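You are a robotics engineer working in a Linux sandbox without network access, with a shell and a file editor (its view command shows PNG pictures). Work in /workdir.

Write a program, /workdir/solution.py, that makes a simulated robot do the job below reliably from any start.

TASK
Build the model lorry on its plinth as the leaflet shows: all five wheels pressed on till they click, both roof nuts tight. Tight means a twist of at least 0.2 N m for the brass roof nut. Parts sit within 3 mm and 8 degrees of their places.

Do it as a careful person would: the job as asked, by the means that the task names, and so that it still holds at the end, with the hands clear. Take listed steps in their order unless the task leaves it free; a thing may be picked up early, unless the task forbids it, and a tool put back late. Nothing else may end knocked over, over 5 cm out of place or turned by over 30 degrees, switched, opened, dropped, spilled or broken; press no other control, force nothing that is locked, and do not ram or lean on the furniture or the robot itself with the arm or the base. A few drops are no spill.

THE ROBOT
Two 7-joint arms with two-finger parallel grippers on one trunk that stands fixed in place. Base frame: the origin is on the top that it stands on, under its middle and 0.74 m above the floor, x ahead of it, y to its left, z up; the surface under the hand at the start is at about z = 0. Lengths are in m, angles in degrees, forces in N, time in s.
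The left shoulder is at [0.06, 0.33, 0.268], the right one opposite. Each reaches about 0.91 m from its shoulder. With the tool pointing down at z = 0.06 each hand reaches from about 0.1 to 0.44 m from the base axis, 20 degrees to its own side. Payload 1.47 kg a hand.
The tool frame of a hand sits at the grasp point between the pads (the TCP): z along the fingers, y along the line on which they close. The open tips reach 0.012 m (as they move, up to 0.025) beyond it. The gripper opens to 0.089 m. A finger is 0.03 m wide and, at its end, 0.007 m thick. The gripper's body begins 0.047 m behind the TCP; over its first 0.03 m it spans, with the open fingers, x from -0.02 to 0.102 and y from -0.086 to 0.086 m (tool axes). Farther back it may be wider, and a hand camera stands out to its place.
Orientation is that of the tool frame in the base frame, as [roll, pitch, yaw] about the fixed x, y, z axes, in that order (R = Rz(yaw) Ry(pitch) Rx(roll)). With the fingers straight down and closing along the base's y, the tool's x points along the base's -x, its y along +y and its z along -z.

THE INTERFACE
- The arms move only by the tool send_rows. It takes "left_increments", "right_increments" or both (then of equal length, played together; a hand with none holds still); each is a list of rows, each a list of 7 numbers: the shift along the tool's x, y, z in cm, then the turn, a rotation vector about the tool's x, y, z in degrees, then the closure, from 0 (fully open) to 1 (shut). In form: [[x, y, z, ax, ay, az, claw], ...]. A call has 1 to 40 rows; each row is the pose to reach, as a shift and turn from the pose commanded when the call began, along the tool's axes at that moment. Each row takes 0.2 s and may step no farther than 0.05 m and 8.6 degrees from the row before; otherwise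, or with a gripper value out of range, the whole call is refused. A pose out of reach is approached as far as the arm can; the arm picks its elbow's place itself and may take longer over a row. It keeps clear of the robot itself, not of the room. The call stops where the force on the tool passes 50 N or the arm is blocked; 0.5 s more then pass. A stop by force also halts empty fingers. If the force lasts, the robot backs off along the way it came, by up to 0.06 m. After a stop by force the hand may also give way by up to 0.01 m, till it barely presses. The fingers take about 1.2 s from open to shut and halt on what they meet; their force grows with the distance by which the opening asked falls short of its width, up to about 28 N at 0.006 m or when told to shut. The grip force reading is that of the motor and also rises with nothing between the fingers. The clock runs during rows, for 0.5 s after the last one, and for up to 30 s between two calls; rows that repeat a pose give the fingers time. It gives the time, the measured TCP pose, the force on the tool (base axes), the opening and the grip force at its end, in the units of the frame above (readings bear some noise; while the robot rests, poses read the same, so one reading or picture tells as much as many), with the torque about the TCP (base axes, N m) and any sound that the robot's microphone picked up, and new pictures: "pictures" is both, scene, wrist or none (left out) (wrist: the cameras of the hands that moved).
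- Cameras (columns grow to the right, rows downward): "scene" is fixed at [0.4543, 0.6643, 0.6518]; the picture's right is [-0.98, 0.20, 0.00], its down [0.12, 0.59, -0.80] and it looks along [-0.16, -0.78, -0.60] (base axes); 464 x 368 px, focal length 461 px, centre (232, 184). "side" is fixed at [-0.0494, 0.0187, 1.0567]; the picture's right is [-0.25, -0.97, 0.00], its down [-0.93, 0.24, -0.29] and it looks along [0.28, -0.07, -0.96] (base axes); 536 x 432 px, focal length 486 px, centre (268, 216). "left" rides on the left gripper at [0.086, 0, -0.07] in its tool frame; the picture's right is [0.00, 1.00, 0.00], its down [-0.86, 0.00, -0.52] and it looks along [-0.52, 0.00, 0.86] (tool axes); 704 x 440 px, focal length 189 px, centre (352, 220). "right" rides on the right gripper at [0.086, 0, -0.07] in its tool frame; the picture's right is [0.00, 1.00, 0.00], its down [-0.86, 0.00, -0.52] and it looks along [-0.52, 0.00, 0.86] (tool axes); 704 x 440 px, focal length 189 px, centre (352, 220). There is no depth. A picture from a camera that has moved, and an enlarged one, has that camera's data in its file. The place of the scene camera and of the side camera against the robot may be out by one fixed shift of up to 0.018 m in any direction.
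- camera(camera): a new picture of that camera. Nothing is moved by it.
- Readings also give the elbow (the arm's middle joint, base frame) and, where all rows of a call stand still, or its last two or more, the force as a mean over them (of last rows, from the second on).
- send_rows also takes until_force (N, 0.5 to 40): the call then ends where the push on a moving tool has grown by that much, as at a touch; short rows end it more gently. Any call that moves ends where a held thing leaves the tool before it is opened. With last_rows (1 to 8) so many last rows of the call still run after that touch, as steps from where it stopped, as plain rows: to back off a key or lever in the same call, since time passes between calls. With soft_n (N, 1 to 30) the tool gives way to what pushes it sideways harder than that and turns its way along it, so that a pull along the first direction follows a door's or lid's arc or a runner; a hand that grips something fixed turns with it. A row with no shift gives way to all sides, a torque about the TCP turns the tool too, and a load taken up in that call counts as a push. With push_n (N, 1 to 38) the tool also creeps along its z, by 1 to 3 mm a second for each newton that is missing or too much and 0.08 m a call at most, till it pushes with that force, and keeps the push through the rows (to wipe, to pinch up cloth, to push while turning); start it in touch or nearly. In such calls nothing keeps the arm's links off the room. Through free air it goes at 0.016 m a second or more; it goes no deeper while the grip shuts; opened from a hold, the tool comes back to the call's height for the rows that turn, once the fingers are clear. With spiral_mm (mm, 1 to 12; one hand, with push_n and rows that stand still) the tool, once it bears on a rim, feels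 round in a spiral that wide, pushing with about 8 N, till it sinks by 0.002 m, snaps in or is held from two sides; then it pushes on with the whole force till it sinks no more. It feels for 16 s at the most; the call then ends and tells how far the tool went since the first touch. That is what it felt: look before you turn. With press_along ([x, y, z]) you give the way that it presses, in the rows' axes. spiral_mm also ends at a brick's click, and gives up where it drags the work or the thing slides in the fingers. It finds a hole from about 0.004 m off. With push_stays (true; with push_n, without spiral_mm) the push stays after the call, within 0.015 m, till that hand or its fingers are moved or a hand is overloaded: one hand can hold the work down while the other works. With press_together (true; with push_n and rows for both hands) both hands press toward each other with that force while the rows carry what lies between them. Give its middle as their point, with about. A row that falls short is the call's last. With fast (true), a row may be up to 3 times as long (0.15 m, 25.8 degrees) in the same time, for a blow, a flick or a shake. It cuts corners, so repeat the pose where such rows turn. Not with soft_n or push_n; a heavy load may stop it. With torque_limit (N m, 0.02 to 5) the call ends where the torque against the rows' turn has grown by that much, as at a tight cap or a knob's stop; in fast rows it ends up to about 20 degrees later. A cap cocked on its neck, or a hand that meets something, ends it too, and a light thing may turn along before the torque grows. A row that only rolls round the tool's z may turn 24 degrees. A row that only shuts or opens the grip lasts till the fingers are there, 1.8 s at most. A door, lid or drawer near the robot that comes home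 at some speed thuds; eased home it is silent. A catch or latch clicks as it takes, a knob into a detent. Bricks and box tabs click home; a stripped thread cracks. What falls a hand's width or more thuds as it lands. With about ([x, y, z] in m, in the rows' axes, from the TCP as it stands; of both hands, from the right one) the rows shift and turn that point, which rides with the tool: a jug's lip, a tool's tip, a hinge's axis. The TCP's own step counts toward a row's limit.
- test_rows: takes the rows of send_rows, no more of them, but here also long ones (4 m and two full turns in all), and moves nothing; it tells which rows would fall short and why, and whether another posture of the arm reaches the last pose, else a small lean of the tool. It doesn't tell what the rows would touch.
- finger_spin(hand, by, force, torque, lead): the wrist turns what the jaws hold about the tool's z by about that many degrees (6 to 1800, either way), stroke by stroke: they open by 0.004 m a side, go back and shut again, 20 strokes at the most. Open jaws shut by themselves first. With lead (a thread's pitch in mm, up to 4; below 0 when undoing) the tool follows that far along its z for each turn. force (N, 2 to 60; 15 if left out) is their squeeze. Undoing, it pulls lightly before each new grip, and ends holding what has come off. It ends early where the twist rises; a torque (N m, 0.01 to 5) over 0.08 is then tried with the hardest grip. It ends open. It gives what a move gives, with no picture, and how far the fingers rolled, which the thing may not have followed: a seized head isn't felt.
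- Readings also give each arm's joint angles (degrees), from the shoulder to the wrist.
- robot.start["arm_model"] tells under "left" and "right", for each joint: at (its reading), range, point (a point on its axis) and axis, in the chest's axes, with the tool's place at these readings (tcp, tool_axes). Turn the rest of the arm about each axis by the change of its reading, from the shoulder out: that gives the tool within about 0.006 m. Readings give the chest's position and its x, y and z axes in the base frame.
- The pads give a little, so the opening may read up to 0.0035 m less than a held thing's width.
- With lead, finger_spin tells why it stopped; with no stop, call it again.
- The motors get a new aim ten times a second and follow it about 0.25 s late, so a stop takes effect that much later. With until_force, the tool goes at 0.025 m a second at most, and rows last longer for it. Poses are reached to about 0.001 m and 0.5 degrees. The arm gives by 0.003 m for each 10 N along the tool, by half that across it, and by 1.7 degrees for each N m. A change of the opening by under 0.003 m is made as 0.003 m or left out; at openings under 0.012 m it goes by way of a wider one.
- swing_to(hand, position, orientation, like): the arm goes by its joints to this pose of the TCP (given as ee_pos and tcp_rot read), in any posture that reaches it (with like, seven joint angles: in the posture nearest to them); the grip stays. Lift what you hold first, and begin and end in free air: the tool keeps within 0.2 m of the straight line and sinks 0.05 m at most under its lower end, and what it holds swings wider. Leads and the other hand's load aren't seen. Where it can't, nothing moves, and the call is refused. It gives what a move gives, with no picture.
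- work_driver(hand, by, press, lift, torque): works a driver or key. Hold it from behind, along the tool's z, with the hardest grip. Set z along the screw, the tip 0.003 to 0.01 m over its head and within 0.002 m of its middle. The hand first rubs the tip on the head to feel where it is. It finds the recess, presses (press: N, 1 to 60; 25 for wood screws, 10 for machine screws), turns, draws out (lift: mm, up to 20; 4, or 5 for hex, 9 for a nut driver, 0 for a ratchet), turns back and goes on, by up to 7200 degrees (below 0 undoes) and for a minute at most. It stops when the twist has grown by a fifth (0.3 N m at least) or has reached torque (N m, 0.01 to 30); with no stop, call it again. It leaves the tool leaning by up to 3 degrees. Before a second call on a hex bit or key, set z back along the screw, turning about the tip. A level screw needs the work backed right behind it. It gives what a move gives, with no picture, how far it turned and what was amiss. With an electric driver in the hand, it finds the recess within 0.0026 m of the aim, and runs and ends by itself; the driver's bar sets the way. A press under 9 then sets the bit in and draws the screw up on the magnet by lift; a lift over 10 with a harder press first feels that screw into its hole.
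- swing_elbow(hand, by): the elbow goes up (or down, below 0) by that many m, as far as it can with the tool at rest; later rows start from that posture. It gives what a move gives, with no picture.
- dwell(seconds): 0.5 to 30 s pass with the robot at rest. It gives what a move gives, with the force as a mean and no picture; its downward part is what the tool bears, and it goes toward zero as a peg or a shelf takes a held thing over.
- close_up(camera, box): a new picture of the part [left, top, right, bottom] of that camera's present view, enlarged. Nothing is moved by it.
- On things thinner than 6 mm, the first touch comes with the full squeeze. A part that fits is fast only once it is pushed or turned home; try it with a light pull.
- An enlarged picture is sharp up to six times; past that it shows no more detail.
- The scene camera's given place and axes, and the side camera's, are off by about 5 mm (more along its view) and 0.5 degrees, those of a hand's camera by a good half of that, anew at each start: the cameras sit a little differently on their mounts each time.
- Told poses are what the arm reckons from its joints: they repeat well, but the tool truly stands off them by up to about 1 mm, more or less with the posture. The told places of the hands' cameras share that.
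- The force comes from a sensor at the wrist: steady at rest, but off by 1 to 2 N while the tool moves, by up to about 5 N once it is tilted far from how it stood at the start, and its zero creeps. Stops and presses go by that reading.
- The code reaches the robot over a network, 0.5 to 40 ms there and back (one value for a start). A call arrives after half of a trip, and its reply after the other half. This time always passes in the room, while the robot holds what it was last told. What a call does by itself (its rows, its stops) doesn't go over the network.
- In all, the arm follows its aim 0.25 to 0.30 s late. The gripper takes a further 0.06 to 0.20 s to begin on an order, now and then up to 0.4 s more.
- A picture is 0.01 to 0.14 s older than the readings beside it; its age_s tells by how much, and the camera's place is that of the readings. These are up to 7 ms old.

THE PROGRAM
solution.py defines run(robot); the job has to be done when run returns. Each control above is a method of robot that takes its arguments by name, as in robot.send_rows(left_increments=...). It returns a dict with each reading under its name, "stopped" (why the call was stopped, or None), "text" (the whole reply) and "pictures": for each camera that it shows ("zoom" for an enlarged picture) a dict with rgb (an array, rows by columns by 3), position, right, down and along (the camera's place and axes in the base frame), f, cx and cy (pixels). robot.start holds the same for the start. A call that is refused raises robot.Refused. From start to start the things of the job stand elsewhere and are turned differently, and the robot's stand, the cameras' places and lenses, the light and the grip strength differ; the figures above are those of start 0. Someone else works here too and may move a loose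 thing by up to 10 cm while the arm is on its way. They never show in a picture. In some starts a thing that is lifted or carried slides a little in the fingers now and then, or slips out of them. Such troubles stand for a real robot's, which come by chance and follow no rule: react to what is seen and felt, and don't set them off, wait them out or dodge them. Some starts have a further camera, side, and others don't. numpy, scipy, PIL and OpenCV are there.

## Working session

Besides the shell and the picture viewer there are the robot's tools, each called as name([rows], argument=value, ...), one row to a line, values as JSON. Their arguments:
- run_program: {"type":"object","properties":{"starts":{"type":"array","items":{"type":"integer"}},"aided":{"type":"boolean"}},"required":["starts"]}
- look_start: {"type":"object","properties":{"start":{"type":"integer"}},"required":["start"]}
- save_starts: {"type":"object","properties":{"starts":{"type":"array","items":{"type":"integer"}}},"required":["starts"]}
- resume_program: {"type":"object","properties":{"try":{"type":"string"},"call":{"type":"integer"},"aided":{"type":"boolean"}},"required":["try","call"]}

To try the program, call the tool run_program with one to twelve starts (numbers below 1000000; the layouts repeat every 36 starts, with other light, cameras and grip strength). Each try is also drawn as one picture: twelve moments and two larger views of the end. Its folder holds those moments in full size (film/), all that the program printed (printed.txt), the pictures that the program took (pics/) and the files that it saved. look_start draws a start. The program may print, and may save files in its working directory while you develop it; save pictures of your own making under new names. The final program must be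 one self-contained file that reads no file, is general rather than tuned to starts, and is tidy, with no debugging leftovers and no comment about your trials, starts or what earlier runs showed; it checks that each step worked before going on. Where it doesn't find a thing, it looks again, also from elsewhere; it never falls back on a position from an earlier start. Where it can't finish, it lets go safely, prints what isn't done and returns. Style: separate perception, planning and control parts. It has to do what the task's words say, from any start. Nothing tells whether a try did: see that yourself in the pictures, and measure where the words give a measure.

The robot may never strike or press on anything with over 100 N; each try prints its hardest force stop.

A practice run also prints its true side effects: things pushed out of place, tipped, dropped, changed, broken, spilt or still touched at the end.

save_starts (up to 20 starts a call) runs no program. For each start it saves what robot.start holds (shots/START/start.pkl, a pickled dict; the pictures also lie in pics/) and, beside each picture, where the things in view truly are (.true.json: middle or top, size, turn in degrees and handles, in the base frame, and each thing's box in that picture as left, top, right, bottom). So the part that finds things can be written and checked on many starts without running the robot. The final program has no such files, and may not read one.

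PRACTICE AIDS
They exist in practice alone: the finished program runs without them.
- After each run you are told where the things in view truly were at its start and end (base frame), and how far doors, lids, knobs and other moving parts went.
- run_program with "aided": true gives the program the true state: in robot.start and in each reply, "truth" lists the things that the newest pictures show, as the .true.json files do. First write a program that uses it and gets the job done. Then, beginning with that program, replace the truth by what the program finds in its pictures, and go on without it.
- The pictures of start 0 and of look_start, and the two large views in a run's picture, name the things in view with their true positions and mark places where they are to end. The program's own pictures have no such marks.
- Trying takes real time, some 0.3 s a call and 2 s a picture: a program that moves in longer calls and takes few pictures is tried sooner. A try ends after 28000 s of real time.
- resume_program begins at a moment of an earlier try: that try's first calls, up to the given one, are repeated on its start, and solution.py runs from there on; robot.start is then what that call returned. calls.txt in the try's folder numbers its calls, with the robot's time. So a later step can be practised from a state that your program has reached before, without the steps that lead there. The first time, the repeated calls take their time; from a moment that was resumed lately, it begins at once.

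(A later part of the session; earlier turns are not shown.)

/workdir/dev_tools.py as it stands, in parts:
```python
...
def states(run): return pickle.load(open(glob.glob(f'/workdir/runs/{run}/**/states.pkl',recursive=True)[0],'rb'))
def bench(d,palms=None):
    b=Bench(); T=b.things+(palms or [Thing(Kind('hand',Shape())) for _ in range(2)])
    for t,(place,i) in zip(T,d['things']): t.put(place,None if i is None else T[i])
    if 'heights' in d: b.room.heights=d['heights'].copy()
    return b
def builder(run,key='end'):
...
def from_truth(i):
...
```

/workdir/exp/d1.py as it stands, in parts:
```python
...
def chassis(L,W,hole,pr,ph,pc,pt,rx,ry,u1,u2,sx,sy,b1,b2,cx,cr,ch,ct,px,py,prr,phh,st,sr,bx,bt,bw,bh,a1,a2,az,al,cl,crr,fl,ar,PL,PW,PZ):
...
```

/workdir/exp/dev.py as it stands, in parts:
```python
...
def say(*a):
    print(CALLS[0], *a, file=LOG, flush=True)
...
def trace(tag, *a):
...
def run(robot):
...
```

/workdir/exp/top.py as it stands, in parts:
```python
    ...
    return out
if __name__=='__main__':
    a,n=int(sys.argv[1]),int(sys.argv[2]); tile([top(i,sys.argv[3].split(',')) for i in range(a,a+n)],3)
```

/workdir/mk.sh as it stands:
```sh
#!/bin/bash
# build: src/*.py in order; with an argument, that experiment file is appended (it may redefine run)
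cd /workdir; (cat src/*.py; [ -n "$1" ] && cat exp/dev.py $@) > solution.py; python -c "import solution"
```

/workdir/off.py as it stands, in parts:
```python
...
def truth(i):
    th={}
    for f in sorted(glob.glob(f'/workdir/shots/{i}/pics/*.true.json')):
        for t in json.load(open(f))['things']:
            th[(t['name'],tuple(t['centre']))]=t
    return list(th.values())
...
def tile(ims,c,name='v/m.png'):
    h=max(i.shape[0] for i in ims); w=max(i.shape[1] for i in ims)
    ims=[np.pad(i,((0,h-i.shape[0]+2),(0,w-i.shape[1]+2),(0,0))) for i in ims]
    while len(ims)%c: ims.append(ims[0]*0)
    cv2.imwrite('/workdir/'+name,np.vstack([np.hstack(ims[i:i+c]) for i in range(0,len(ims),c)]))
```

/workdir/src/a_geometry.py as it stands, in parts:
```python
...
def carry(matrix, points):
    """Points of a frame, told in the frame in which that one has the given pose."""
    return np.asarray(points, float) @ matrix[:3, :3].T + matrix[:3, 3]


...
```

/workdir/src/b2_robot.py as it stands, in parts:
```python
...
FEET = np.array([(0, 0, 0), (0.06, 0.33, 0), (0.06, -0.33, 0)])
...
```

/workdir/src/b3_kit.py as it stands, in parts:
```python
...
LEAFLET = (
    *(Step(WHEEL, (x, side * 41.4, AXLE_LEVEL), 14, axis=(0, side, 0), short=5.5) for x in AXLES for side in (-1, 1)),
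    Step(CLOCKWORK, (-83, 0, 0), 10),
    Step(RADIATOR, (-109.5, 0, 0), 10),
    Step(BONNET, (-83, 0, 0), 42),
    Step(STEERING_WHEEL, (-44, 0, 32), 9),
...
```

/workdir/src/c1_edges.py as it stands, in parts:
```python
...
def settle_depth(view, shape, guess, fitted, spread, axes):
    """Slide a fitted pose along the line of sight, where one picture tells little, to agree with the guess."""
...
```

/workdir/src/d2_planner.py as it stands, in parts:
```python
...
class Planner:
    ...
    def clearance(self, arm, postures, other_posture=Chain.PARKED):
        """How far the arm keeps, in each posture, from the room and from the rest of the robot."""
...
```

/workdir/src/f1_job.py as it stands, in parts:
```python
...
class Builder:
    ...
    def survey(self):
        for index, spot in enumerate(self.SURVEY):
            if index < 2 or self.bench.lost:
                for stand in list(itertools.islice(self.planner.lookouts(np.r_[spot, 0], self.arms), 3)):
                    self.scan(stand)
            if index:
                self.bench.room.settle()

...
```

```bash
cd /workdir; cat runs/025_start0/log.txt | cut -c1-420
```

```text
232   plan right w 26.0 lean 0 [  15.  -27.   35.  141. -163.  -62.  -81.] 0.88
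238   measure steering wheel support 0.51 missing 0.000 [ 0.8  1.1 -0.   0.1  0.   0. ] err [ 0.6 -0.3 -0.5]
241   grip 25.2 (26.0) 27.9
246   measure steering wheel support 0.61 missing 0.003 [-0.1  0.  -0.4  0.1 -2.5  0. ] err [0.5 0.1 0.1]
246   measure chassis support 0.80 missing 0.000 [ 0.4 -0.6 -0.3  0.1  0.  -0. ] err [ 0.  -0.4 -1.3]
249   measure steering wheel support 0.53 missing 0.000 [-0.2 -0.1 -0.3  0.1 -0.1 -0. ] err [-0.  -1.  -1.3]
249   measure chassis support 0.68 missing 0.000 [-0.2 -0.2 -0.2  0.1 -0.2 -0. ] err [-0.2 -0.7 -1.5]
251   inserted [ 0.  -0.2  1.9 -0.2  0.3  0.2] F [ 0.1 -0.1  0.5] stopped in row 8 (right hand): the force on the tool changed by as much as was asked; the commanded pose now lies on the row's line, as far along as the tool got False
252 held press z 116.70 xy [325.7 -75.6] J7 -169 w 25.2 F [ 0.  -0.3  1.6] T [0.02 0.07 0.  ] right joints allow a turn about the tool's z of: [360.0, -30.0] | stopped in row 7 (right hand): the force on the tool changed by as much as was asked; the commanded pose now lies on the row's line, as far along as the tool got
255   measure chassis support 0.77 missing 0.000 [0.2 0.2 0.2 0.  0.1 0.1] err [-0.  -0.4 -1.4]
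255   measure steering wheel support 0.52 missing 0.000 [-0.3  0.  -0.4  0.1  2.  -0. ] err [ 0.2 -0.5 -0.5]
255   released [ 0.2 -0.1  1.4 -1.8  0.5 -0.2] F [ 0.3  0.1 -0.4] None False
258 tip press 1.9 z 122.80 xy [323.8 -74.9] J7 -169 w 0.0 F [ 0.3 -0.4  0.5] T [ 0.04  0.06 -0.01] right joints allow a turn about the tool's z of: [360.0, -20.0] | stopped in row 9 (right hand): the force on the tool changed by as much as was asked; the commanded pose now lies on the row's line, as far along as the tool got
259    ! send_rows stopped in row 9 (right hand): the force on the tool changed by as much as was asked; the commanded pose now lies on the row's line, as far along as the tool got snap
259 tip press 0.8 z 121.70 xy [323.9 -74.8] J7 -169 w 0.0 F [0.  0.2 0.5] T [-0.01  0.05 -0.01] right joints allow a turn about the tool's z of: [360.0, -20.0] | heard: snap | stopped in row 9 (right hand): the force on the tool changed by as much as was asked; the commanded pose now lies on the row's line, as far along as the tool got
261   measure steering wheel support 0.54 missing 0.000 [ 0.   0.1 -0.8 -0.1  0.7  0. ] err [ 0.3 -0.4 -0.3]
261   plan right w 56.0 lean 0 [-11.  11.   0. 106.   0.  63.  94.] 1.3
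270   measure roof support 0.86 missing 0.000 [-0.6  0.6  0.1 -0.2 -0.1 -0.1] err [ 0.6 -0.2  0.1]
273   grip 56.0 (56.0) 27.3
278   measure roof support 0.71 missing 0.000 [-0.2  0.  -0.1  0.1  0.2 -0. ] err [0.1 0.3 0.6]
278   measure chassis support 0.79 missing 0.000 [-0.   0.5  0.3  0.2 -0.6 -0. ] err [-0.2  0.  -1.1]
281   measure roof support 0.70 missing 0.000 [-0.  -0.  -0.  -0.1  0.   0. ] err [0.1 0.1 0.6]
281   measure chassis support 0.74 missing 0.000 [ 0.1 -0.1  0.1 -0.   0.2 -0. ] err [-0.  -0.1 -0.9]
283   inserted [-0.2 -0.1  0.9 -0.1 -0.  -0.1] F [ 0.4  0.  -0.2] stopped in row 9 (right hand): the force on the tool changed by as much as was asked; the commanded pose now lies on the row's line, as far along as the tool got True
286   measure chassis support 0.75 missing 0.000 [ 0.5  0.  -0.1  0.  -0.2  0. ] err [ 0.4 -0.1 -1. ]
286   measure roof support 0.73 missing 0.000 [ 0.1  0.2 -0.  -0.   0.5 -0.1] err [ 1.  -0.4  0.2]
286   released [-0.   0.1  0.8  0.   0.4 -0.2] F [-0.1 -0.3 -0.5] None True
286 STEP 14 nut clock 399.8 real 143
286   plan right w 24.2 lean 0 [-41. -37.   0. 153.  -0.  65. -11.] 1.56
291   measure nut support 0.50 missing 0.000 [-0.3  0.9 -0.  -0.1 -0.1  0. ] err [ 0.   0.5 -0.5]
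294   grip 24.8 (24.2) 28.2
298   measure nut support 0.56 missing 0.000 [ 0.1  0.  -0.3 -0.2  0.4  0. ] err [-0.   0.2 -0.1]
298   measure chassis support 0.83 missing 0.000 [-0.9 -0.4  0.1 -0.3  0.5 -0.1] err [-0.4 -0.5 -0.9]
301   measure nut support 0.52 missing 0.000 [ 0.  -0.  -0.2  0.1 -0.   0. ] err [ 0.8 -0.2 -0.7]
301   measure chassis support 0.80 missing 0.000 [ 0.1 -0.  -0.3 -0.1  0.   0. ] err [-0.3 -0.5 -1.2]
303   inserted [-0.   0.2  6.4  0.1  0.2 -0.1] F [ 1.1 -0.1 -0.1] stopped in row 5 (right hand): the force on the tool changed by as much as was asked; the commanded pose now lies on the row's line, as far along as the tool got True
303 touch z 158.80 xy [303.8 -99.2] J7 -153 w 24.5 F [ 1.1 -0.1 -0.1] T [ 0.07  0.05 -0.03] right joints allow a turn about the tool's z of: [360.0, -70.0] | stopped in row 5 (right hand): the force on the tool changed by as much as was asked; the commanded pose now lies on the row's line, as far along as the tool got
304 roll z 158.50 xy [303.8 -99.3] J7 -68 w 24.5 F [-0.1 -1.   2.3] T [-0.05  0.04  0.02] right joints allow a turn about the tool's z of: [280.0, -120.0]
305   measure chassis support 0.76 missing 0.000 [-0.4  0.2 -0.1  0.2  0.2 -0.1] err [-0.7 -0.3 -1.3]
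306 roll z 158.30 xy [303.8 -99.3] J7 16 w 24.5 F [-0.4 -1.2  2.9] T [-0.05  0.07  0.03] right joints allow a turn about the tool's z of: [190.0, -210.0]
307   measure chassis support 0.83 missing 0.000 [ 0.7 -0.4  0.   0.1 -0.4 -0.1] err [-0.1 -0.7 -1.3]
308 roll z 157.90 xy [303.9 -99.1] J7 98 w 23.9 F [-1.8 -0.9  6. ] T [-0.08  0.06  0.02] right joints allow a turn about the tool's z of: [100.0, -300.0]
309   measure chassis support 0.73 missing 0.000 [0.1 0.1 0.1 0.  0.1 0.1] err [-0.  -0.6 -1.2]
310 pull z 157.90 xy [303.9 -99.1] J7 98 w 23.9 F [0.4 0.5 0.2] T [-0.03  0.01 -0.02] right joints allow a turn about the tool's z of: [100.0, -340.0] | stopped in row 5 (right hand): the force on the tool changed by as much as was asked; the commanded pose now lies on the row's line, as far along as the tool got
311 back z 157.90 xy [303.9 -99.1] J7 98 w 23.9 F [ 0.4  0.2 -0.2] T [-0.02  0.04 -0.02] right joints allow a turn about the tool's z of: [100.0, -340.0]
312 spin z 155.20 xy [303.7 -98.8] J7 102 w 37.6 F [ 0.4  0.1 -0.6] T [-0.03  0.07 -0.01] fingers rolled: 900.0 | strokes: 6
314 spin z 151.70 xy [303.9 -99.3] J7 104 w 37.6 F [ 0.3  0.3 -0.3] T [-0.06  0.06  0.  ] fingers rolled: 900.0 | strokes: 6
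316    ! finger_spin the twist at the wrist rose to the torque asked for None
316 spin z 150.80 xy [303.8 -99.4] J7 25 w 37.3 F [ 0.1 -0.1 -0.7] T [-0.01  0.03  0.  ] fingers rolled: 85.0 | strokes: 3 | stopped: the twist at the wrist rose to the torque asked for
318 grip z 150.80 xy [303.8 -99.4] J7 25 w 24.5 F [ 0.1 -0.1 -0.7] T [-0.05  0.02  0.02] right joints allow a turn about the tool's z of: [190.0, -250.0]
319    ! send_rows stopped in row 4 (right hand): the torque grew by the amount asked; the commanded pose is now the measured one None
319 tight z 149.60 xy [304.1 -99.8] J7 68 w 24.5 F [ 0.3 -0.1 -0.1] T [ 0.03  0.03 -0.02] right joints allow a turn about the tool's z of: [140.0, -260.0] | stopped in row 4 (right hand): the torque grew by the amount asked; the commanded pose is now the measured one
320   measure chassis support 0.69 missing 0.000 [-0.3 -0.3  0.  -0.   0.1  0.1] err [-0.3  0.1 -1.2]
321    ! send_rows stopped in row 3 (right hand): the torque grew by the amount asked; the commanded pose is now the measured one None
321 tight z 149.50 xy [ 304.1 -100.3] J7 90 w 24.5 F [ 0.9 -1.6  0.1] T [ 0.03  0.03 -0.12] right joints allow a turn about the tool's z of: [120.0, -320.0] | stopped in row 3 (right hand): the torque grew by the amount asked; the commanded pose is now the measured one
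322   measure chassis support 0.75 missing 0.000 [-0.  -0.  -0.  -0.1 -0.1 -0.3] err [-0.4  0.1 -1.3]
322 Traceback (most recent call last):
  File "solution.py", line 1669, in run
    try: (main if 'main' in globals() else Builder.build)(b)
         ~~~~~~~~~~~~~~~~~~~~~~~~~~~~~~~~~~~~~~~~~~~~~~~~^^^
  File "solution.py", line 1710, in main
    b.carry_out(LEAFLET[14])
    ~~~~~~~~~~~^^^^^^^^^^^^^
  File "solution.py", line 1576, in carry_out
    self.set_down(arm, part, grasp, step)
    ~~~~~~~~~~~~~^^^^^^^^^^^^^^^^^^^^^^^^
  File "solution.py", line 1516, in set_down
    self.screw(arm, step, part)
    ~~~~~~~~~~^^^^^^^^^^^^^^^^^
  File "solution.py", line 1695, in screw
    raise Setback('done')
<run_path>.Setback: done

322 END real 521 fitted 9
```

```bash
cd /workdir
cat > exp/j4.py <<'EOF'
def main(b):
    b.survey(); trace('step',b,LEAFLET[0]); say('lost',[t.kind.name for t in b.bench.lost]); print('lost',[t.kind.name for t in b.bench.lost])
EOF
./mk.sh exp/j4.py
```

```text
(no output)
```

run_program(starts=[1,2,3,4,6,9,10,14,15,16,24,27])

```text
start 1: the program ran to its end; ended at 36 s after 33 calls; force stops 0; side effects: none; picture: runs/026_start1/film.png
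truly, at the start (base frame, m): lorry chassis middle [0.196, -0.171, 0.067], turned 178.0 degrees; small clockwork unit middle [0.125, 0.202, 0.019], turned 76.0 degrees; teal bonnet middle [0.366, 0.157, 0.016], turned 23.0 degrees; brass radiator middle [0.185, 0.197, 0.021], turned 148.0 degrees; red cab seat middle [0.192, 0.048, 0.02], turned 94.0 degrees; cream cab roof middle [0.408, -0.042, 0.005], turned -97.0 degrees; wooden load bed middle [0.395, -0.339, 0.025], turned 80.0 degrees; teal sideboard middle [0.198, -0.299, 0.024], turned -91.0 degrees; teal sideboard middle [0.234, -0.3, 0.024], turned -91.0 degrees; cream tailboard middle [0.27, -0.301, 0.024], turned -91.0 degrees; lorry wheel middle [0.255, 0.216, 0.026], turned -90.0 degrees; lorry wheel middle [0.255, 0.14, 0.026], turned -90.0 degrees; lorry wheel middle [0.301, 0.216, 0.026], turned -90.0 degrees; lorry wheel middle [0.301, 0.14, 0.026], turned -90.0 degrees; steering wheel middle [0.336, 0.026, 0.005], turned 56.0 degrees; brass roof nut middle [0.399, -0.176, 0.007], turned 24.0 degrees
truly, at the end (base frame, m): lorry chassis middle [0.196, -0.171, 0.067], turned 178.0 degrees; small clockwork unit middle [0.125, 0.202, 0.019], turned 76.0 degrees; teal bonnet middle [0.366, 0.157, 0.016], turned 23.0 degrees; brass radiator middle [0.185, 0.197, 0.021], turned 148.0 degrees; red cab seat middle [0.192, 0.048, 0.02], turned 94.0 degrees; cream cab roof middle [0.408, -0.042, 0.005], turned -97.0 degrees; wooden load bed middle [0.395, -0.339, 0.025], turned 80.0 degrees; teal sideboard middle [0.198, -0.299, 0.024], turned -91.0 degrees; teal sideboard middle [0.234, -0.3, 0.024], turned -91.0 degrees; cream tailboard middle [0.27, -0.301, 0.024], turned -91.0 degrees; lorry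 wheel middle [0.255, 0.216, 0.026], turned -90.0 degrees; lorry wheel middle [0.255, 0.14, 0.026], turned -90.0 degrees; lorry wheel middle [0.301, 0.216, 0.026], turned -90.0 degrees; lorry wheel middle [0.301, 0.14, 0.026], turned -90.0 degrees; steering wheel middle [0.336, 0.026, 0.005], turned 56.0 degrees; brass roof nut middle [0.399, -0.176, 0.007], turned 24.0 degrees
lost []
fitted 0

start 2: the program ran to its end; ended at 66 s after 65 calls; force stops 0; side effects: none; picture: runs/026_start2/film.png
truly, at the start (base frame, m): lorry chassis middle [0.31, -0.35, 0.067], turned -90.0 degrees; small clockwork unit middle [0.425, -0.041, 0.019], turned 126.0 degrees; teal bonnet middle [0.183, -0.372, 0.016], turned 86.0 degrees; brass radiator middle [0.353, 0.027, 0.021], turned 164.0 degrees; red cab seat middle [0.41, -0.243, 0.02], turned 62.0 degrees; cream cab roof middle [0.423, -0.374, 0.005], turned 128.0 degrees; wooden load bed middle [0.401, -0.604, 0.025], turned -98.0 degrees; teal sideboard middle [0.063, -0.471, 0.024], turned -97.0 degrees; teal sideboard middle [0.099, -0.476, 0.024], turned -97.0 degrees; cream tailboard middle [0.135, -0.481, 0.024], turned -97.0 degrees; lorry wheel middle [0.204, -0.091, 0.026], turned -96.0 degrees; lorry wheel middle [0.196, -0.167, 0.026], turned -96.0 degrees; lorry wheel middle [0.25, -0.096, 0.026], turned -96.0 degrees; lorry wheel middle [0.241, -0.172, 0.026], turned -96.0 degrees; steering wheel middle [0.509, -0.067, 0.005], turned 157.0 degrees; brass roof nut middle [0.509, -0.695, 0.007], turned -128.0 degrees
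truly, at the end (base frame, m): lorry chassis middle [0.31, -0.35, 0.067], turned -90.0 degrees; small clockwork unit middle [0.425, -0.041, 0.019], turned 126.0 degrees; teal bonnet middle [0.183, -0.372, 0.016], turned 86.0 degrees; brass radiator middle [0.353, 0.027, 0.021], turned 164.0 degrees; red cab seat middle [0.41, -0.243, 0.02], turned 62.0 degrees; cream cab roof middle [0.423, -0.374, 0.005], turned 128.0 degrees; wooden load bed middle [0.401, -0.604, 0.025], turned -98.0 degrees; teal sideboard middle [0.063, -0.471, 0.024], turned -97.0 degrees; teal sideboard middle [0.099, -0.476, 0.024], turned -97.0 degrees; cream tailboard middle [0.135, -0.481, 0.024], turned -97.0 degrees; lorry wheel middle [0.204, -0.091, 0.026], turned -96.0 degrees; lorry wheel middle [0.196, -0.167, 0.026], turned -96.0 degrees; lorry wheel middle [0.25, -0.096, 0.026], turned -96.0 degrees; lorry wheel middle [0.241, -0.172, 0.026], turned -96.0 degrees; steering wheel middle [0.509, -0.067, 0.005], turned 157.0 degrees; brass roof nut middle [0.509, -0.695, 0.007], turned -128.0 degrees
lost []
fitted 0

start 3: the program ran to its end; ended at 33 s after 34 calls; force stops 0; side effects: none; picture: runs/026_start3/film.png
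truly, at the start (base frame, m): lorry chassis middle [0.381, -0.032, 0.067], turned 95.0 degrees; small clockwork unit middle [0.311, 0.338, 0.019], turned -19.0 degrees; teal bonnet middle [0.135, -0.057, 0.016], turned 130.0 degrees; brass radiator middle [0.51, 0.296, 0.021], turned 95.0 degrees; red cab seat middle [0.254, -0.035, 0.02], turned 87.0 degrees; cream cab roof middle [0.249, -0.112, 0.005], turned -144.0 degrees; wooden load bed middle [0.413, -0.428, 0.025], turned 62.0 degrees; teal sideboard middle [0.301, -0.246, 0.024], turned -112.0 degrees; teal sideboard middle [0.335, -0.259, 0.024], turned -112.0 degrees; cream tailboard middle [0.368, -0.273, 0.024], turned -112.0 degrees; lorry wheel middle [0.372, 0.28, 0.026], turned -76.0 degrees; lorry wheel middle [0.389, 0.207, 0.026], turned -76.0 degrees; lorry wheel middle [0.416, 0.291, 0.026], turned -76.0 degrees; lorry wheel middle [0.434, 0.217, 0.026], turned -76.0 degrees; steering wheel middle [0.173, 0.012, 0.005], turned 102.0 degrees; brass roof nut middle [0.189, -0.281, 0.007], turned 40.0 degrees
truly, at the end (base frame, m): lorry chassis middle [0.381, -0.032, 0.067], turned 95.0 degrees; small clockwork unit middle [0.311, 0.338, 0.019], turned -19.0 degrees; teal bonnet middle [0.135, -0.057, 0.016], turned 130.0 degrees; brass radiator middle [0.51, 0.296, 0.021], turned 95.0 degrees; red cab seat middle [0.254, -0.035, 0.02], turned 87.0 degrees; cream cab roof middle [0.249, -0.112, 0.005], turned -144.0 degrees; wooden load bed middle [0.413, -0.428, 0.025], turned 62.0 degrees; teal sideboard middle [0.301, -0.246, 0.024], turned -112.0 degrees; teal sideboard middle [0.335, -0.259, 0.024], turned -112.0 degrees; cream tailboard middle [0.368, -0.273, 0.024], turned -112.0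 degrees; lorry wheel middle [0.372, 0.28, 0.026], turned -76.0 degrees; lorry wheel middle [0.389, 0.207, 0.026], turned -76.0 degrees; lorry wheel middle [0.416, 0.291, 0.026], turned -76.0 degrees; lorry wheel middle [0.434, 0.217, 0.026], turned -76.0 degrees; steering wheel middle [0.173, 0.012, 0.005], turned 102.0 degrees; brass roof nut middle [0.189, -0.281, 0.007], turned 40.0 degrees
lost []
fitted 0

start 4: the program ran to its end; ended at 37 s after 34 calls; force stops 0; side effects: none; picture: runs/026_start4/film.png
truly, at the start (base frame, m): lorry chassis middle [0.186, -0.085, 0.067], turned 117.0 degrees; small clockwork unit middle [0.371, 0.103, 0.019], turned 109.0 degrees; teal bonnet middle [0.562, 0.149, 0.016], turned 34.0 degrees; brass radiator middle [0.492, -0.015, 0.021], turned -27.0 degrees; red cab seat middle [0.339, 0.019, 0.02], turned -39.0 degrees; cream cab roof middle [0.426, -0.15, 0.005], turned 34.0 degrees; wooden load bed middle [0.223, -0.294, 0.025], turned -81.0 degrees; teal sideboard middle [0.361, -0.263, 0.024], turned -119.0 degrees; teal sideboard middle [0.392, -0.281, 0.024], turned -119.0 degrees; cream tailboard middle [0.424, -0.299, 0.024], turned -119.0 degrees; lorry wheel middle [0.326, 0.276, 0.026], turned -115.0 degrees; lorry wheel middle [0.295, 0.207, 0.026], turned -115.0 degrees; lorry wheel middle [0.368, 0.257, 0.026], turned -115.0 degrees; lorry wheel middle [0.337, 0.188, 0.026], turned -115.0 degrees; steering wheel middle [0.408, 0.019, 0.005], turned -19.0 degrees; brass roof nut middle [0.332, -0.116, 0.007], turned 107.0 degrees
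truly, at the end (base frame, m): lorry chassis middle [0.186, -0.085, 0.067], turned 117.0 degrees; small clockwork unit middle [0.371, 0.103, 0.019], turned 109.0 degrees; teal bonnet middle [0.562, 0.149, 0.016], turned 34.0 degrees; brass radiator middle [0.492, -0.015, 0.021], turned -27.0 degrees; red cab seat middle [0.339, 0.019, 0.02], turned -39.0 degrees; cream cab roof middle [0.426, -0.15, 0.005], turned 34.0 degrees; wooden load bed middle [0.223, -0.294, 0.025], turned -81.0 degrees; teal sideboard middle [0.361, -0.263, 0.024], turned -119.0 degrees; teal sideboard middle [0.392, -0.281, 0.024], turned -119.0 degrees; cream tailboard middle [0.424, -0.299, 0.024], turned -119.0 degrees; lorry wheel middle [0.326, 0.276, 0.026], turned -115.0 degrees; lorry wheel middle [0.295, 0.207, 0.026], turned -115.0 degrees; lorry wheel middle [0.368, 0.257, 0.026], turned -115.0 degrees; lorry wheel middle [0.337, 0.188, 0.026], turned -115.0 degrees; steering wheel middle [0.408, 0.019, 0.005], turned -19.0 degrees; brass roof nut middle [0.332, -0.116, 0.007], turned 107.0 degrees
lost []
fitted 0

start 6: the program ran to its end; ended at 36 s after 34 calls; force stops 0; side effects: none; picture: runs/026_start6/film.png
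truly, at the start (base frame, m): lorry chassis middle [0.242, -0.081, 0.067], turned 175.0 degrees; small clockwork unit middle [0.125, 0.053, 0.019], turned -61.0 degrees; teal bonnet middle [0.17, 0.271, 0.016], turned -164.0 degrees; brass radiator middle [0.251, 0.009, 0.021], turned 90.0 degrees; red cab seat middle [0.457, 0.29, 0.02], turned -107.0 degrees; cream cab roof middle [0.456, 0.001, 0.005], turned 120.0 degrees; wooden load bed middle [0.405, -0.428, 0.025], turned -76.0 degrees; teal sideboard middle [0.218, -0.325, 0.024], turned -80.0 degrees; teal sideboard middle [0.253, -0.318, 0.024], turned -80.0 degrees; cream tailboard middle [0.288, -0.312, 0.024], turned -80.0 degrees; lorry wheel middle [0.364, 0.206, 0.026], turned -125.0 degrees; lorry wheel middle [0.32, 0.144, 0.026], turned -125.0 degrees; lorry wheel middle [0.402, 0.179, 0.026], turned -125.0 degrees; lorry wheel middle [0.358, 0.117, 0.026], turned -125.0 degrees; steering wheel middle [0.465, 0.098, 0.005], turned -60.0 degrees; brass roof nut middle [0.494, -0.339, 0.007], turned 120.0 degrees
truly, at the end (base frame, m): lorry chassis middle [0.242, -0.081, 0.067], turned 175.0 degrees; small clockwork unit middle [0.125, 0.053, 0.019], turned -61.0 degrees; teal bonnet middle [0.17, 0.271, 0.016], turned -164.0 degrees; brass radiator middle [0.251, 0.009, 0.021], turned 90.0 degrees; red cab seat middle [0.457, 0.29, 0.02], turned -107.0 degrees; cream cab roof middle [0.456, 0.001, 0.005], turned 120.0 degrees; wooden load bed middle [0.405, -0.428, 0.025], turned -76.0 degrees; teal sideboard middle [0.218, -0.325, 0.024], turned -80.0 degrees; teal sideboard middle [0.253, -0.318, 0.024], turned -80.0 degrees; cream tailboard middle [0.288, -0.312, 0.024], turned -80.0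 degrees; lorry wheel middle [0.364, 0.206, 0.026], turned -125.0 degrees; lorry wheel middle [0.32, 0.144, 0.026], turned -125.0 degrees; lorry wheel middle [0.402, 0.179, 0.026], turned -125.0 degrees; lorry wheel middle [0.358, 0.117, 0.026], turned -125.0 degrees; steering wheel middle [0.465, 0.098, 0.005], turned -60.0 degrees; brass roof nut middle [0.494, -0.339, 0.007], turned 120.0 degrees
lost []
fitted 0

start 9: the program ran to its end; ended at 45 s after 55 calls; force stops 0; side effects: none; picture: runs/026_start9/film.png
truly, at the start (base frame, m): lorry chassis middle [0.22, -0.372, 0.067], turned -81.0 degrees; small clockwork unit middle [0.471, -0.276, 0.019], turned -36.0 degrees; teal bonnet middle [0.354, -0.419, 0.016], turned 79.0 degrees; brass radiator middle [0.566, -0.107, 0.021], turned -31.0 degrees; red cab seat middle [0.448, -0.062, 0.02], turned -47.0 degrees; cream cab roof middle [0.439, -0.455, 0.005], turned 15.0 degrees; wooden load bed middle [0.458, -0.666, 0.025], turned -177.0 degrees; teal sideboard middle [0.235, -0.644, 0.024], turned -84.0 degrees; teal sideboard middle [0.271, -0.64, 0.024], turned -84.0 degrees; cream tailboard middle [0.307, -0.636, 0.024], turned -84.0 degrees; lorry wheel middle [0.267, -0.107, 0.026], turned -67.0 degrees; lorry wheel middle [0.296, -0.177, 0.026], turned -67.0 degrees; lorry wheel middle [0.309, -0.089, 0.026], turned -67.0 degrees; lorry wheel middle [0.338, -0.159, 0.026], turned -67.0 degrees; steering wheel middle [0.311, -0.014, 0.005], turned 142.0 degrees; brass roof nut middle [0.36, -0.49, 0.007], turned 40.0 degrees
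truly, at the end (base frame, m): lorry chassis middle [0.22, -0.372, 0.067], turned -81.0 degrees; small clockwork unit middle [0.471, -0.276, 0.019], turned -36.0 degrees; teal bonnet middle [0.354, -0.419, 0.016], turned 79.0 degrees; brass radiator middle [0.566, -0.107, 0.021], turned -31.0 degrees; red cab seat middle [0.448, -0.062, 0.02], turned -47.0 degrees; cream cab roof middle [0.439, -0.455, 0.005], turned 15.0 degrees; wooden load bed middle [0.458, -0.666, 0.025], turned -177.0 degrees; teal sideboard middle [0.235, -0.644, 0.024], turned -84.0 degrees; teal sideboard middle [0.271, -0.64, 0.024], turned -84.0 degrees; cream tailboard middle [0.307, -0.636, 0.024], turned -84.0 degrees; lorry wheel middle [0.267, -0.107, 0.026], turned -67.0 degrees; lorry wheel middle [0.296, -0.177, 0.026], turned -67.0 degrees; lorry wheel middle [0.309, -0.089, 0.026], turned -67.0 degrees; lorry wheel middle [0.338, -0.159, 0.026], turned -67.0 degrees; steering wheel middle [0.311, -0.014, 0.005], turned 142.0 degrees; brass roof nut middle [0.36, -0.49, 0.007], turned 40.0 degrees
lost []
fitted 0

start 10: the program ran to its end; ended at 35 s after 33 calls; force stops 0; side effects: none; picture: runs/026_start10/film.png
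truly, at the start (base frame, m): lorry chassis middle [0.359, -0.021, 0.067], turned 90.0 degrees; small clockwork unit middle [0.174, 0.148, 0.019], turned 180.0 degrees; teal bonnet middle [0.372, 0.193, 0.016], turned -85.0 degrees; brass radiator middle [0.285, 0.167, 0.021], turned 35.0 degrees; red cab seat middle [0.362, 0.306, 0.02], turned -58.0 degrees; cream cab roof middle [0.138, 0.019, 0.005], turned -2.0 degrees; wooden load bed middle [0.316, -0.409, 0.025], turned 175.0 degrees; teal sideboard middle [0.205, -0.217, 0.024], turned -87.0 degrees; teal sideboard middle [0.241, -0.215, 0.024], turned -87.0 degrees; cream tailboard middle [0.277, -0.213, 0.024], turned -87.0 degrees; lorry wheel middle [0.215, 0.326, 0.026], turned -86.0 degrees; lorry wheel middle [0.22, 0.25, 0.026], turned -86.0 degrees; lorry wheel middle [0.261, 0.329, 0.026], turned -86.0 degrees; lorry wheel middle [0.266, 0.253, 0.026], turned -86.0 degrees; steering wheel middle [0.136, 0.254, 0.005], turned 173.0 degrees; brass roof nut middle [0.447, -0.17, 0.007], turned -173.0 degrees
truly, at the end (base frame, m): lorry chassis middle [0.359, -0.021, 0.067], turned 90.0 degrees; small clockwork unit middle [0.174, 0.148, 0.019], turned 180.0 degrees; teal bonnet middle [0.372, 0.193, 0.016], turned -85.0 degrees; brass radiator middle [0.285, 0.167, 0.021], turned 35.0 degrees; red cab seat middle [0.362, 0.306, 0.02], turned -58.0 degrees; cream cab roof middle [0.138, 0.019, 0.005], turned -2.0 degrees; wooden load bed middle [0.316, -0.409, 0.025], turned 175.0 degrees; teal sideboard middle [0.205, -0.217, 0.024], turned -87.0 degrees; teal sideboard middle [0.241, -0.215, 0.024], turned -87.0 degrees; cream tailboard middle [0.277, -0.213, 0.024], turned -87.0 degrees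; lorry wheel middle [0.215, 0.326, 0.026], turned -86.0 degrees; lorry wheel middle [0.22, 0.25, 0.026], turned -86.0 degrees; lorry wheel middle [0.261, 0.329, 0.026], turned -86.0 degrees; lorry wheel middle [0.266, 0.253, 0.026], turned -86.0 degrees; steering wheel middle [0.136, 0.254, 0.005], turned 173.0 degrees; brass roof nut middle [0.447, -0.17, 0.007], turned -173.0 degrees
lost []
fitted 0

start 14: the program ran to its end; ended at 37 s after 34 calls; force stops 0; side effects: none; picture: runs/026_start14/film.png
truly, at the start (base frame, m): lorry chassis middle [0.193, -0.121, 0.067], turned 167.0 degrees; small clockwork unit middle [0.384, -0.234, 0.019], turned -35.0 degrees; teal bonnet middle [0.206, 0.037, 0.016], turned 86.0 degrees; brass radiator middle [0.378, -0.153, 0.021], turned 42.0 degrees; red cab seat middle [0.479, 0.156, 0.02], turned 86.0 degrees; cream cab roof middle [0.4, -0.031, 0.005], turned 16.0 degrees; wooden load bed middle [0.467, -0.224, 0.025], turned -78.0 degrees; teal sideboard middle [0.235, -0.438, 0.024], turned -63.0 degrees; teal sideboard middle [0.267, -0.422, 0.024], turned -63.0 degrees; cream tailboard middle [0.299, -0.405, 0.024], turned -63.0 degrees; lorry wheel middle [0.301, 0.15, 0.026], turned -64.0 degrees; lorry wheel middle [0.334, 0.081, 0.026], turned -64.0 degrees; lorry wheel middle [0.343, 0.17, 0.026], turned -64.0 degrees; lorry wheel middle [0.375, 0.101, 0.026], turned -64.0 degrees; steering wheel middle [0.504, 0.108, 0.005], turned -120.0 degrees; brass roof nut middle [0.388, -0.51, 0.007], turned -103.0 degrees
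truly, at the end (base frame, m): lorry chassis middle [0.193, -0.121, 0.067], turned 167.0 degrees; small clockwork unit middle [0.384, -0.234, 0.019], turned -35.0 degrees; teal bonnet middle [0.206, 0.037, 0.016], turned 86.0 degrees; brass radiator middle [0.378, -0.153, 0.021], turned 42.0 degrees; red cab seat middle [0.479, 0.156, 0.02], turned 86.0 degrees; cream cab roof middle [0.4, -0.031, 0.005], turned 16.0 degrees; wooden load bed middle [0.467, -0.224, 0.025], turned -78.0 degrees; teal sideboard middle [0.235, -0.438, 0.024], turned -63.0 degrees; teal sideboard middle [0.267, -0.422, 0.024], turned -63.0 degrees; cream tailboard middle [0.299, -0.405, 0.024], turned -63.0 degrees; lorry wheel middle [0.301, 0.15, 0.026], turned -64.0 degrees; lorry wheel middle [0.334, 0.081, 0.026], turned -64.0 degrees; lorry wheel middle [0.343, 0.17, 0.026], turned -64.0 degrees; lorry wheel middle [0.375, 0.101, 0.026], turned -64.0 degrees; steering wheel middle [0.504, 0.108, 0.005], turned -120.0 degrees; brass roof nut middle [0.388, -0.51, 0.007], turned -103.0 degrees
lost []
fitted 0

start 15: the program ran to its end; ended at 37 s after 34 calls; force stops 0; side effects: none; picture: runs/026_start15/film.png
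truly, at the start (base frame, m): lorry chassis middle [0.21, 0.0, 0.067], turned -90.0 degrees; small clockwork unit middle [0.028, 0.209, 0.019], turned 90.0 degrees; teal bonnet middle [-0.04, 0.112, 0.016], turned 179.0 degrees; brass radiator middle [0.405, 0.32, 0.021], turned 36.0 degrees; red cab seat middle [0.068, 0.064, 0.02], turned 119.0 degrees; cream cab roof middle [0.333, 0.033, 0.005], turned -98.0 degrees; wooden load bed middle [0.256, -0.402, 0.025], turned -59.0 degrees; teal sideboard middle [0.173, -0.264, 0.024], turned -81.0 degrees; teal sideboard middle [0.209, -0.258, 0.024], turned -81.0 degrees; cream tailboard middle [0.244, -0.252, 0.024], turned -81.0 degrees; lorry wheel middle [0.222, 0.317, 0.026], turned -104.0 degrees; lorry wheel middle [0.204, 0.243, 0.026], turned -104.0 degrees; lorry wheel middle [0.267, 0.305, 0.026], turned -104.0 degrees; lorry wheel middle [0.248, 0.232, 0.026], turned -104.0 degrees; steering wheel middle [0.306, 0.159, 0.005], turned 55.0 degrees; brass roof nut middle [0.316, -0.131, 0.007], turned 28.0 degrees
truly, at the end (base frame, m): lorry chassis middle [0.21, 0.0, 0.067], turned -90.0 degrees; small clockwork unit middle [0.028, 0.209, 0.019], turned 90.0 degrees; teal bonnet middle [-0.04, 0.112, 0.016], turned 179.0 degrees; brass radiator middle [0.405, 0.32, 0.021], turned 36.0 degrees; red cab seat middle [0.068, 0.064, 0.02], turned 119.0 degrees; cream cab roof middle [0.333, 0.033, 0.005], turned -98.0 degrees; wooden load bed middle [0.256, -0.402, 0.025], turned -59.0 degrees; teal sideboard middle [0.173, -0.264, 0.024], turned -81.0 degrees; teal sideboard middle [0.209, -0.258, 0.024], turned -81.0 degrees; cream tailboard middle [0.244, -0.252, 0.024], turned -81.0 degrees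; lorry wheel middle [0.222, 0.317, 0.026], turned -104.0 degrees; lorry wheel middle [0.204, 0.243, 0.026], turned -104.0 degrees; lorry wheel middle [0.267, 0.305, 0.026], turned -104.0 degrees; lorry wheel middle [0.248, 0.232, 0.026], turned -104.0 degrees; steering wheel middle [0.306, 0.159, 0.005], turned 55.0 degrees; brass roof nut middle [0.316, -0.131, 0.007], turned 28.0 degrees
lost []
fitted 0

start 16: the program ran to its end; ended at 38 s after 33 calls; force stops 0; side effects: none; picture: runs/026_start16/film.png
truly, at the start (base frame, m): lorry chassis middle [0.165, 0.037, 0.067], turned -89.0 degrees; small clockwork unit middle [0.261, 0.304, 0.019], turned 144.0 degrees; teal bonnet middle [0.418, -0.062, 0.016], turned 113.0 degrees; brass radiator middle [0.282, 0.195, 0.021], turned -81.0 degrees; red cab seat middle [0.494, 0.081, 0.02], turned -157.0 degrees; cream cab roof middle [0.346, 0.054, 0.005], turned -21.0 degrees; wooden load bed middle [0.11, -0.183, 0.025], turned 114.0 degrees; teal sideboard middle [0.326, -0.303, 0.024], turned -84.0 degrees; teal sideboard middle [0.362, -0.299, 0.024], turned -84.0 degrees; cream tailboard middle [0.398, -0.295, 0.024], turned -84.0 degrees; lorry wheel middle [0.348, 0.234, 0.026], turned -81.0 degrees; lorry wheel middle [0.359, 0.159, 0.026], turned -81.0 degrees; lorry wheel middle [0.393, 0.241, 0.026], turned -81.0 degrees; lorry wheel middle [0.405, 0.166, 0.026], turned -81.0 degrees; steering wheel middle [0.392, -0.125, 0.005], turned -137.0 degrees; brass roof nut middle [0.491, -0.083, 0.007], turned -68.0 degrees
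truly, at the end (base frame, m): lorry chassis middle [0.165, 0.037, 0.067], turned -89.0 degrees; small clockwork unit middle [0.261, 0.304, 0.019], turned 144.0 degrees; teal bonnet middle [0.418, -0.062, 0.016], turned 113.0 degrees; brass radiator middle [0.282, 0.195, 0.021], turned -81.0 degrees; red cab seat middle [0.494, 0.081, 0.02], turned -157.0 degrees; cream cab roof middle [0.346, 0.054, 0.005], turned -21.0 degrees; wooden load bed middle [0.11, -0.183, 0.025], turned 114.0 degrees; teal sideboard middle [0.326, -0.303, 0.024], turned -84.0 degrees; teal sideboard middle [0.362, -0.299, 0.024], turned -84.0 degrees; cream tailboard middle [0.398, -0.295, 0.024], turned -84.0 degrees; lorry wheel middle [0.348, 0.234, 0.026], turned -81.0 degrees; lorry wheel middle [0.359, 0.159, 0.026], turned -81.0 degrees; lorry wheel middle [0.393, 0.241, 0.026], turned -81.0 degrees; lorry wheel middle [0.405, 0.166, 0.026], turned -81.0 degrees; steering wheel middle [0.392, -0.125, 0.005], turned -137.0 degrees; brass roof nut middle [0.491, -0.083, 0.007], turned -68.0 degrees
lost []
fitted 0

start 24: the program ran to its end; ended at 36 s after 33 calls; force stops 0; side effects: none; picture: runs/026_start24/film.png
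truly, at the start (base frame, m): lorry chassis middle [0.221, -0.062, 0.067], turned 167.0 degrees; small clockwork unit middle [0.314, 0.275, 0.019], turned 98.0 degrees; teal bonnet middle [0.242, 0.094, 0.016], turned 171.0 degrees; brass radiator middle [0.389, -0.001, 0.021], turned -15.0 degrees; red cab seat middle [0.455, 0.33, 0.02], turned -167.0 degrees; cream cab roof middle [0.439, 0.106, 0.005], turned 107.0 degrees; wooden load bed middle [0.365, -0.368, 0.025], turned 163.0 degrees; teal sideboard middle [0.187, -0.298, 0.024], turned -74.0 degrees; teal sideboard middle [0.222, -0.288, 0.024], turned -74.0 degrees; cream tailboard middle [0.256, -0.278, 0.024], turned -74.0 degrees; lorry wheel middle [0.075, 0.226, 0.026], turned -92.0 degrees; lorry wheel middle [0.072, 0.15, 0.026], turned -92.0 degrees; lorry wheel middle [0.121, 0.224, 0.026], turned -92.0 degrees; lorry wheel middle [0.118, 0.148, 0.026], turned -92.0 degrees; steering wheel middle [0.309, 0.062, 0.005], turned 22.0 degrees; brass roof nut middle [0.463, -0.037, 0.007], turned 154.0 degrees
truly, at the end (base frame, m): lorry chassis middle [0.221, -0.062, 0.067], turned 167.0 degrees; small clockwork unit middle [0.314, 0.275, 0.019], turned 98.0 degrees; teal bonnet middle [0.242, 0.094, 0.016], turned 171.0 degrees; brass radiator middle [0.389, -0.001, 0.021], turned -15.0 degrees; red cab seat middle [0.455, 0.33, 0.02], turned -167.0 degrees; cream cab roof middle [0.439, 0.106, 0.005], turned 107.0 degrees; wooden load bed middle [0.365, -0.368, 0.025], turned 163.0 degrees; teal sideboard middle [0.187, -0.298, 0.024], turned -74.0 degrees; teal sideboard middle [0.222, -0.288, 0.024], turned -74.0 degrees; cream tailboard middle [0.256, -0.278, 0.024], turned -74.0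 degrees; lorry wheel middle [0.075, 0.226, 0.026], turned -92.0 degrees; lorry wheel middle [0.072, 0.15, 0.026], turned -92.0 degrees; lorry wheel middle [0.121, 0.224, 0.026], turned -92.0 degrees; lorry wheel middle [0.118, 0.148, 0.026], turned -92.0 degrees; steering wheel middle [0.309, 0.062, 0.005], turned 22.0 degrees; brass roof nut middle [0.463, -0.037, 0.007], turned 154.0 degrees
lost []
fitted 0

start 27: the program ran to its end; ended at 39 s after 47 calls; force stops 0; side effects: none; picture: runs/026_start27/film.png
truly, at the start (base frame, m): lorry chassis middle [0.207, -0.485, 0.067], turned -20.0 degrees; small clockwork unit middle [0.463, -0.317, 0.019], turned -6.0 degrees; teal bonnet middle [0.55, -0.203, 0.016], turned -59.0 degrees; brass radiator middle [0.414, -0.13, 0.021], turned -72.0 degrees; red cab seat middle [0.266, -0.068, 0.02], turned 1.0 degrees; cream cab roof middle [0.447, -0.42, 0.005], turned 80.0 degrees; wooden load bed middle [0.082, -0.654, 0.025], turned 116.0 degrees; teal sideboard middle [0.289, -0.678, 0.024], turned -102.0 degrees; teal sideboard middle [0.324, -0.686, 0.024], turned -102.0 degrees; cream tailboard middle [0.359, -0.694, 0.024], turned -102.0 degrees; lorry wheel middle [0.237, -0.174, 0.026], turned -102.0 degrees; lorry wheel middle [0.221, -0.248, 0.026], turned -102.0 degrees; lorry wheel middle [0.282, -0.183, 0.026], turned -102.0 degrees; lorry wheel middle [0.266, -0.257, 0.026], turned -102.0 degrees; steering wheel middle [0.401, -0.266, 0.005], turned -135.0 degrees; brass roof nut middle [0.379, -0.458, 0.007], turned 107.0 degrees
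truly, at the end (base frame, m): lorry chassis middle [0.207, -0.485, 0.067], turned -20.0 degrees; small clockwork unit middle [0.463, -0.317, 0.019], turned -6.0 degrees; teal bonnet middle [0.55, -0.203, 0.016], turned -59.0 degrees; brass radiator middle [0.414, -0.13, 0.021], turned -72.0 degrees; red cab seat middle [0.266, -0.068, 0.02], turned 1.0 degrees; cream cab roof middle [0.447, -0.42, 0.005], turned 80.0 degrees; wooden load bed middle [0.082, -0.654, 0.025], turned 116.0 degrees; teal sideboard middle [0.289, -0.678, 0.024], turned -102.0 degrees; teal sideboard middle [0.324, -0.686, 0.024], turned -102.0 degrees; cream tailboard middle [0.359, -0.694, 0.024], turned -102.0 degrees; lorry wheel middle [0.237, -0.174, 0.026], turned -102.0 degrees; lorry wheel middle [0.221, -0.248, 0.026], turned -102.0 degrees; lorry wheel middle [0.282, -0.183, 0.026], turned -102.0 degrees; lorry wheel middle [0.266, -0.257, 0.026], turned -102.0 degrees; steering wheel middle [0.401, -0.266, 0.005], turned -135.0 degrees; brass roof nut middle [0.379, -0.458, 0.007], turned 107.0 degrees
lost []
fitted 0
```

```bash
cd /workdir; for d in runs/026_*; do echo $d $(stat -c %y $d/log.txt | cut -c12-19) $(grep -E "END|lost|Setback|Error|REFUSED|!" $d/log.txt | cut -c1-140); done
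```

```text
runs/026_start1 11:29:03 33 lost [] 33 END real 109 fitted 0
runs/026_start10 11:30:00 33 lost [] 33 END real 91 fitted 0
runs/026_start14 11:29:04 34 lost [] 34 END real 110 fitted 0
runs/026_start15 11:29:44 34 lost [] 34 END real 110 fitted 0
runs/026_start16 11:29:42 33 lost [] 33 END real 109 fitted 0
runs/026_start2 11:30:08 65 lost [] 65 END real 174 fitted 0
runs/026_start24 11:29:38 33 lost [] 33 END real 105 fitted 0
runs/026_start27 11:30:17 47 lost [] 47 END real 108 fitted 0
runs/026_start3 11:30:03 34 lost [] 34 END real 92 fitted 0
runs/026_start4 11:29:41 34 lost [] 34 END real 108 fitted 0
runs/026_start6 11:29:01 34 lost [] 34 END real 107 fitted 0
runs/026_start9 11:30:33 55 lost [] 55 END real 124 fitted 0
```

```bash
cd /workdir
cat > exp/plan.py <<'EOF'
from lab import *
import dev_tools as D
def draw(b,tag,S=480):
    px=lambda p:np.c_[(.5-np.atleast_2d(p)[:,1])*S,(.72-np.atleast_2d(p)[:,0])*S]
    im=np.zeros((int(.87*S),int(1.35*S),3),np.uint8); r,c=np.indices(im.shape[:2]); P=np.stack([.72-r/S,.5-c/S,np.zeros(r.shape)],-1)
    for z,v in ((.02,60),(.1,110),(.2,160),(.32,220)): im[b.bench.room.clearance(P+z*Z)<0]=v
    for f,rad in zip(FEET,(.05,.063,.063)):
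        cv2.circle(im,tuple(px(f)[0].astype(int)),int(rad*S),(255,255,255),-1); cv2.circle(im,tuple(px(f)[0].astype(int)),int((.15 if rad>.05 else .08)*S),(0,0,200),1)
    for t in b.bench.placed:
        h=cv2.convexHull(px(carry(t.pose,t.kind.shape.corners)).astype(np.int32)); cv2.polylines(im,[h],True,(0,255,0),1)
        if not t.bearer: cv2.putText(im,t.kind.name[:4],tuple(px(t.middle)[0].astype(int)+[-12,-8]),0,.4,(0,255,255))
    q=px(carry(b.chassis.pose,[[0,0,0],[-.12,0,0]])).astype(int); cv2.arrowedLine(im,tuple(q[0]),tuple(q[1]),(255,0,255))
    cv2.putText(im,tag,(3,14),0,.5,(0,0,255)); return im
if __name__=='__main__': tile([draw(D.from_truth(int(a)) if a.isdigit() else D.builder(a),a) for a in sys.argv[1:]],3)
EOF
python -m exp.plan 026_start{1,2,3,4,6,9,10,14,15,16,24,27}
```

```text
(no output)
```

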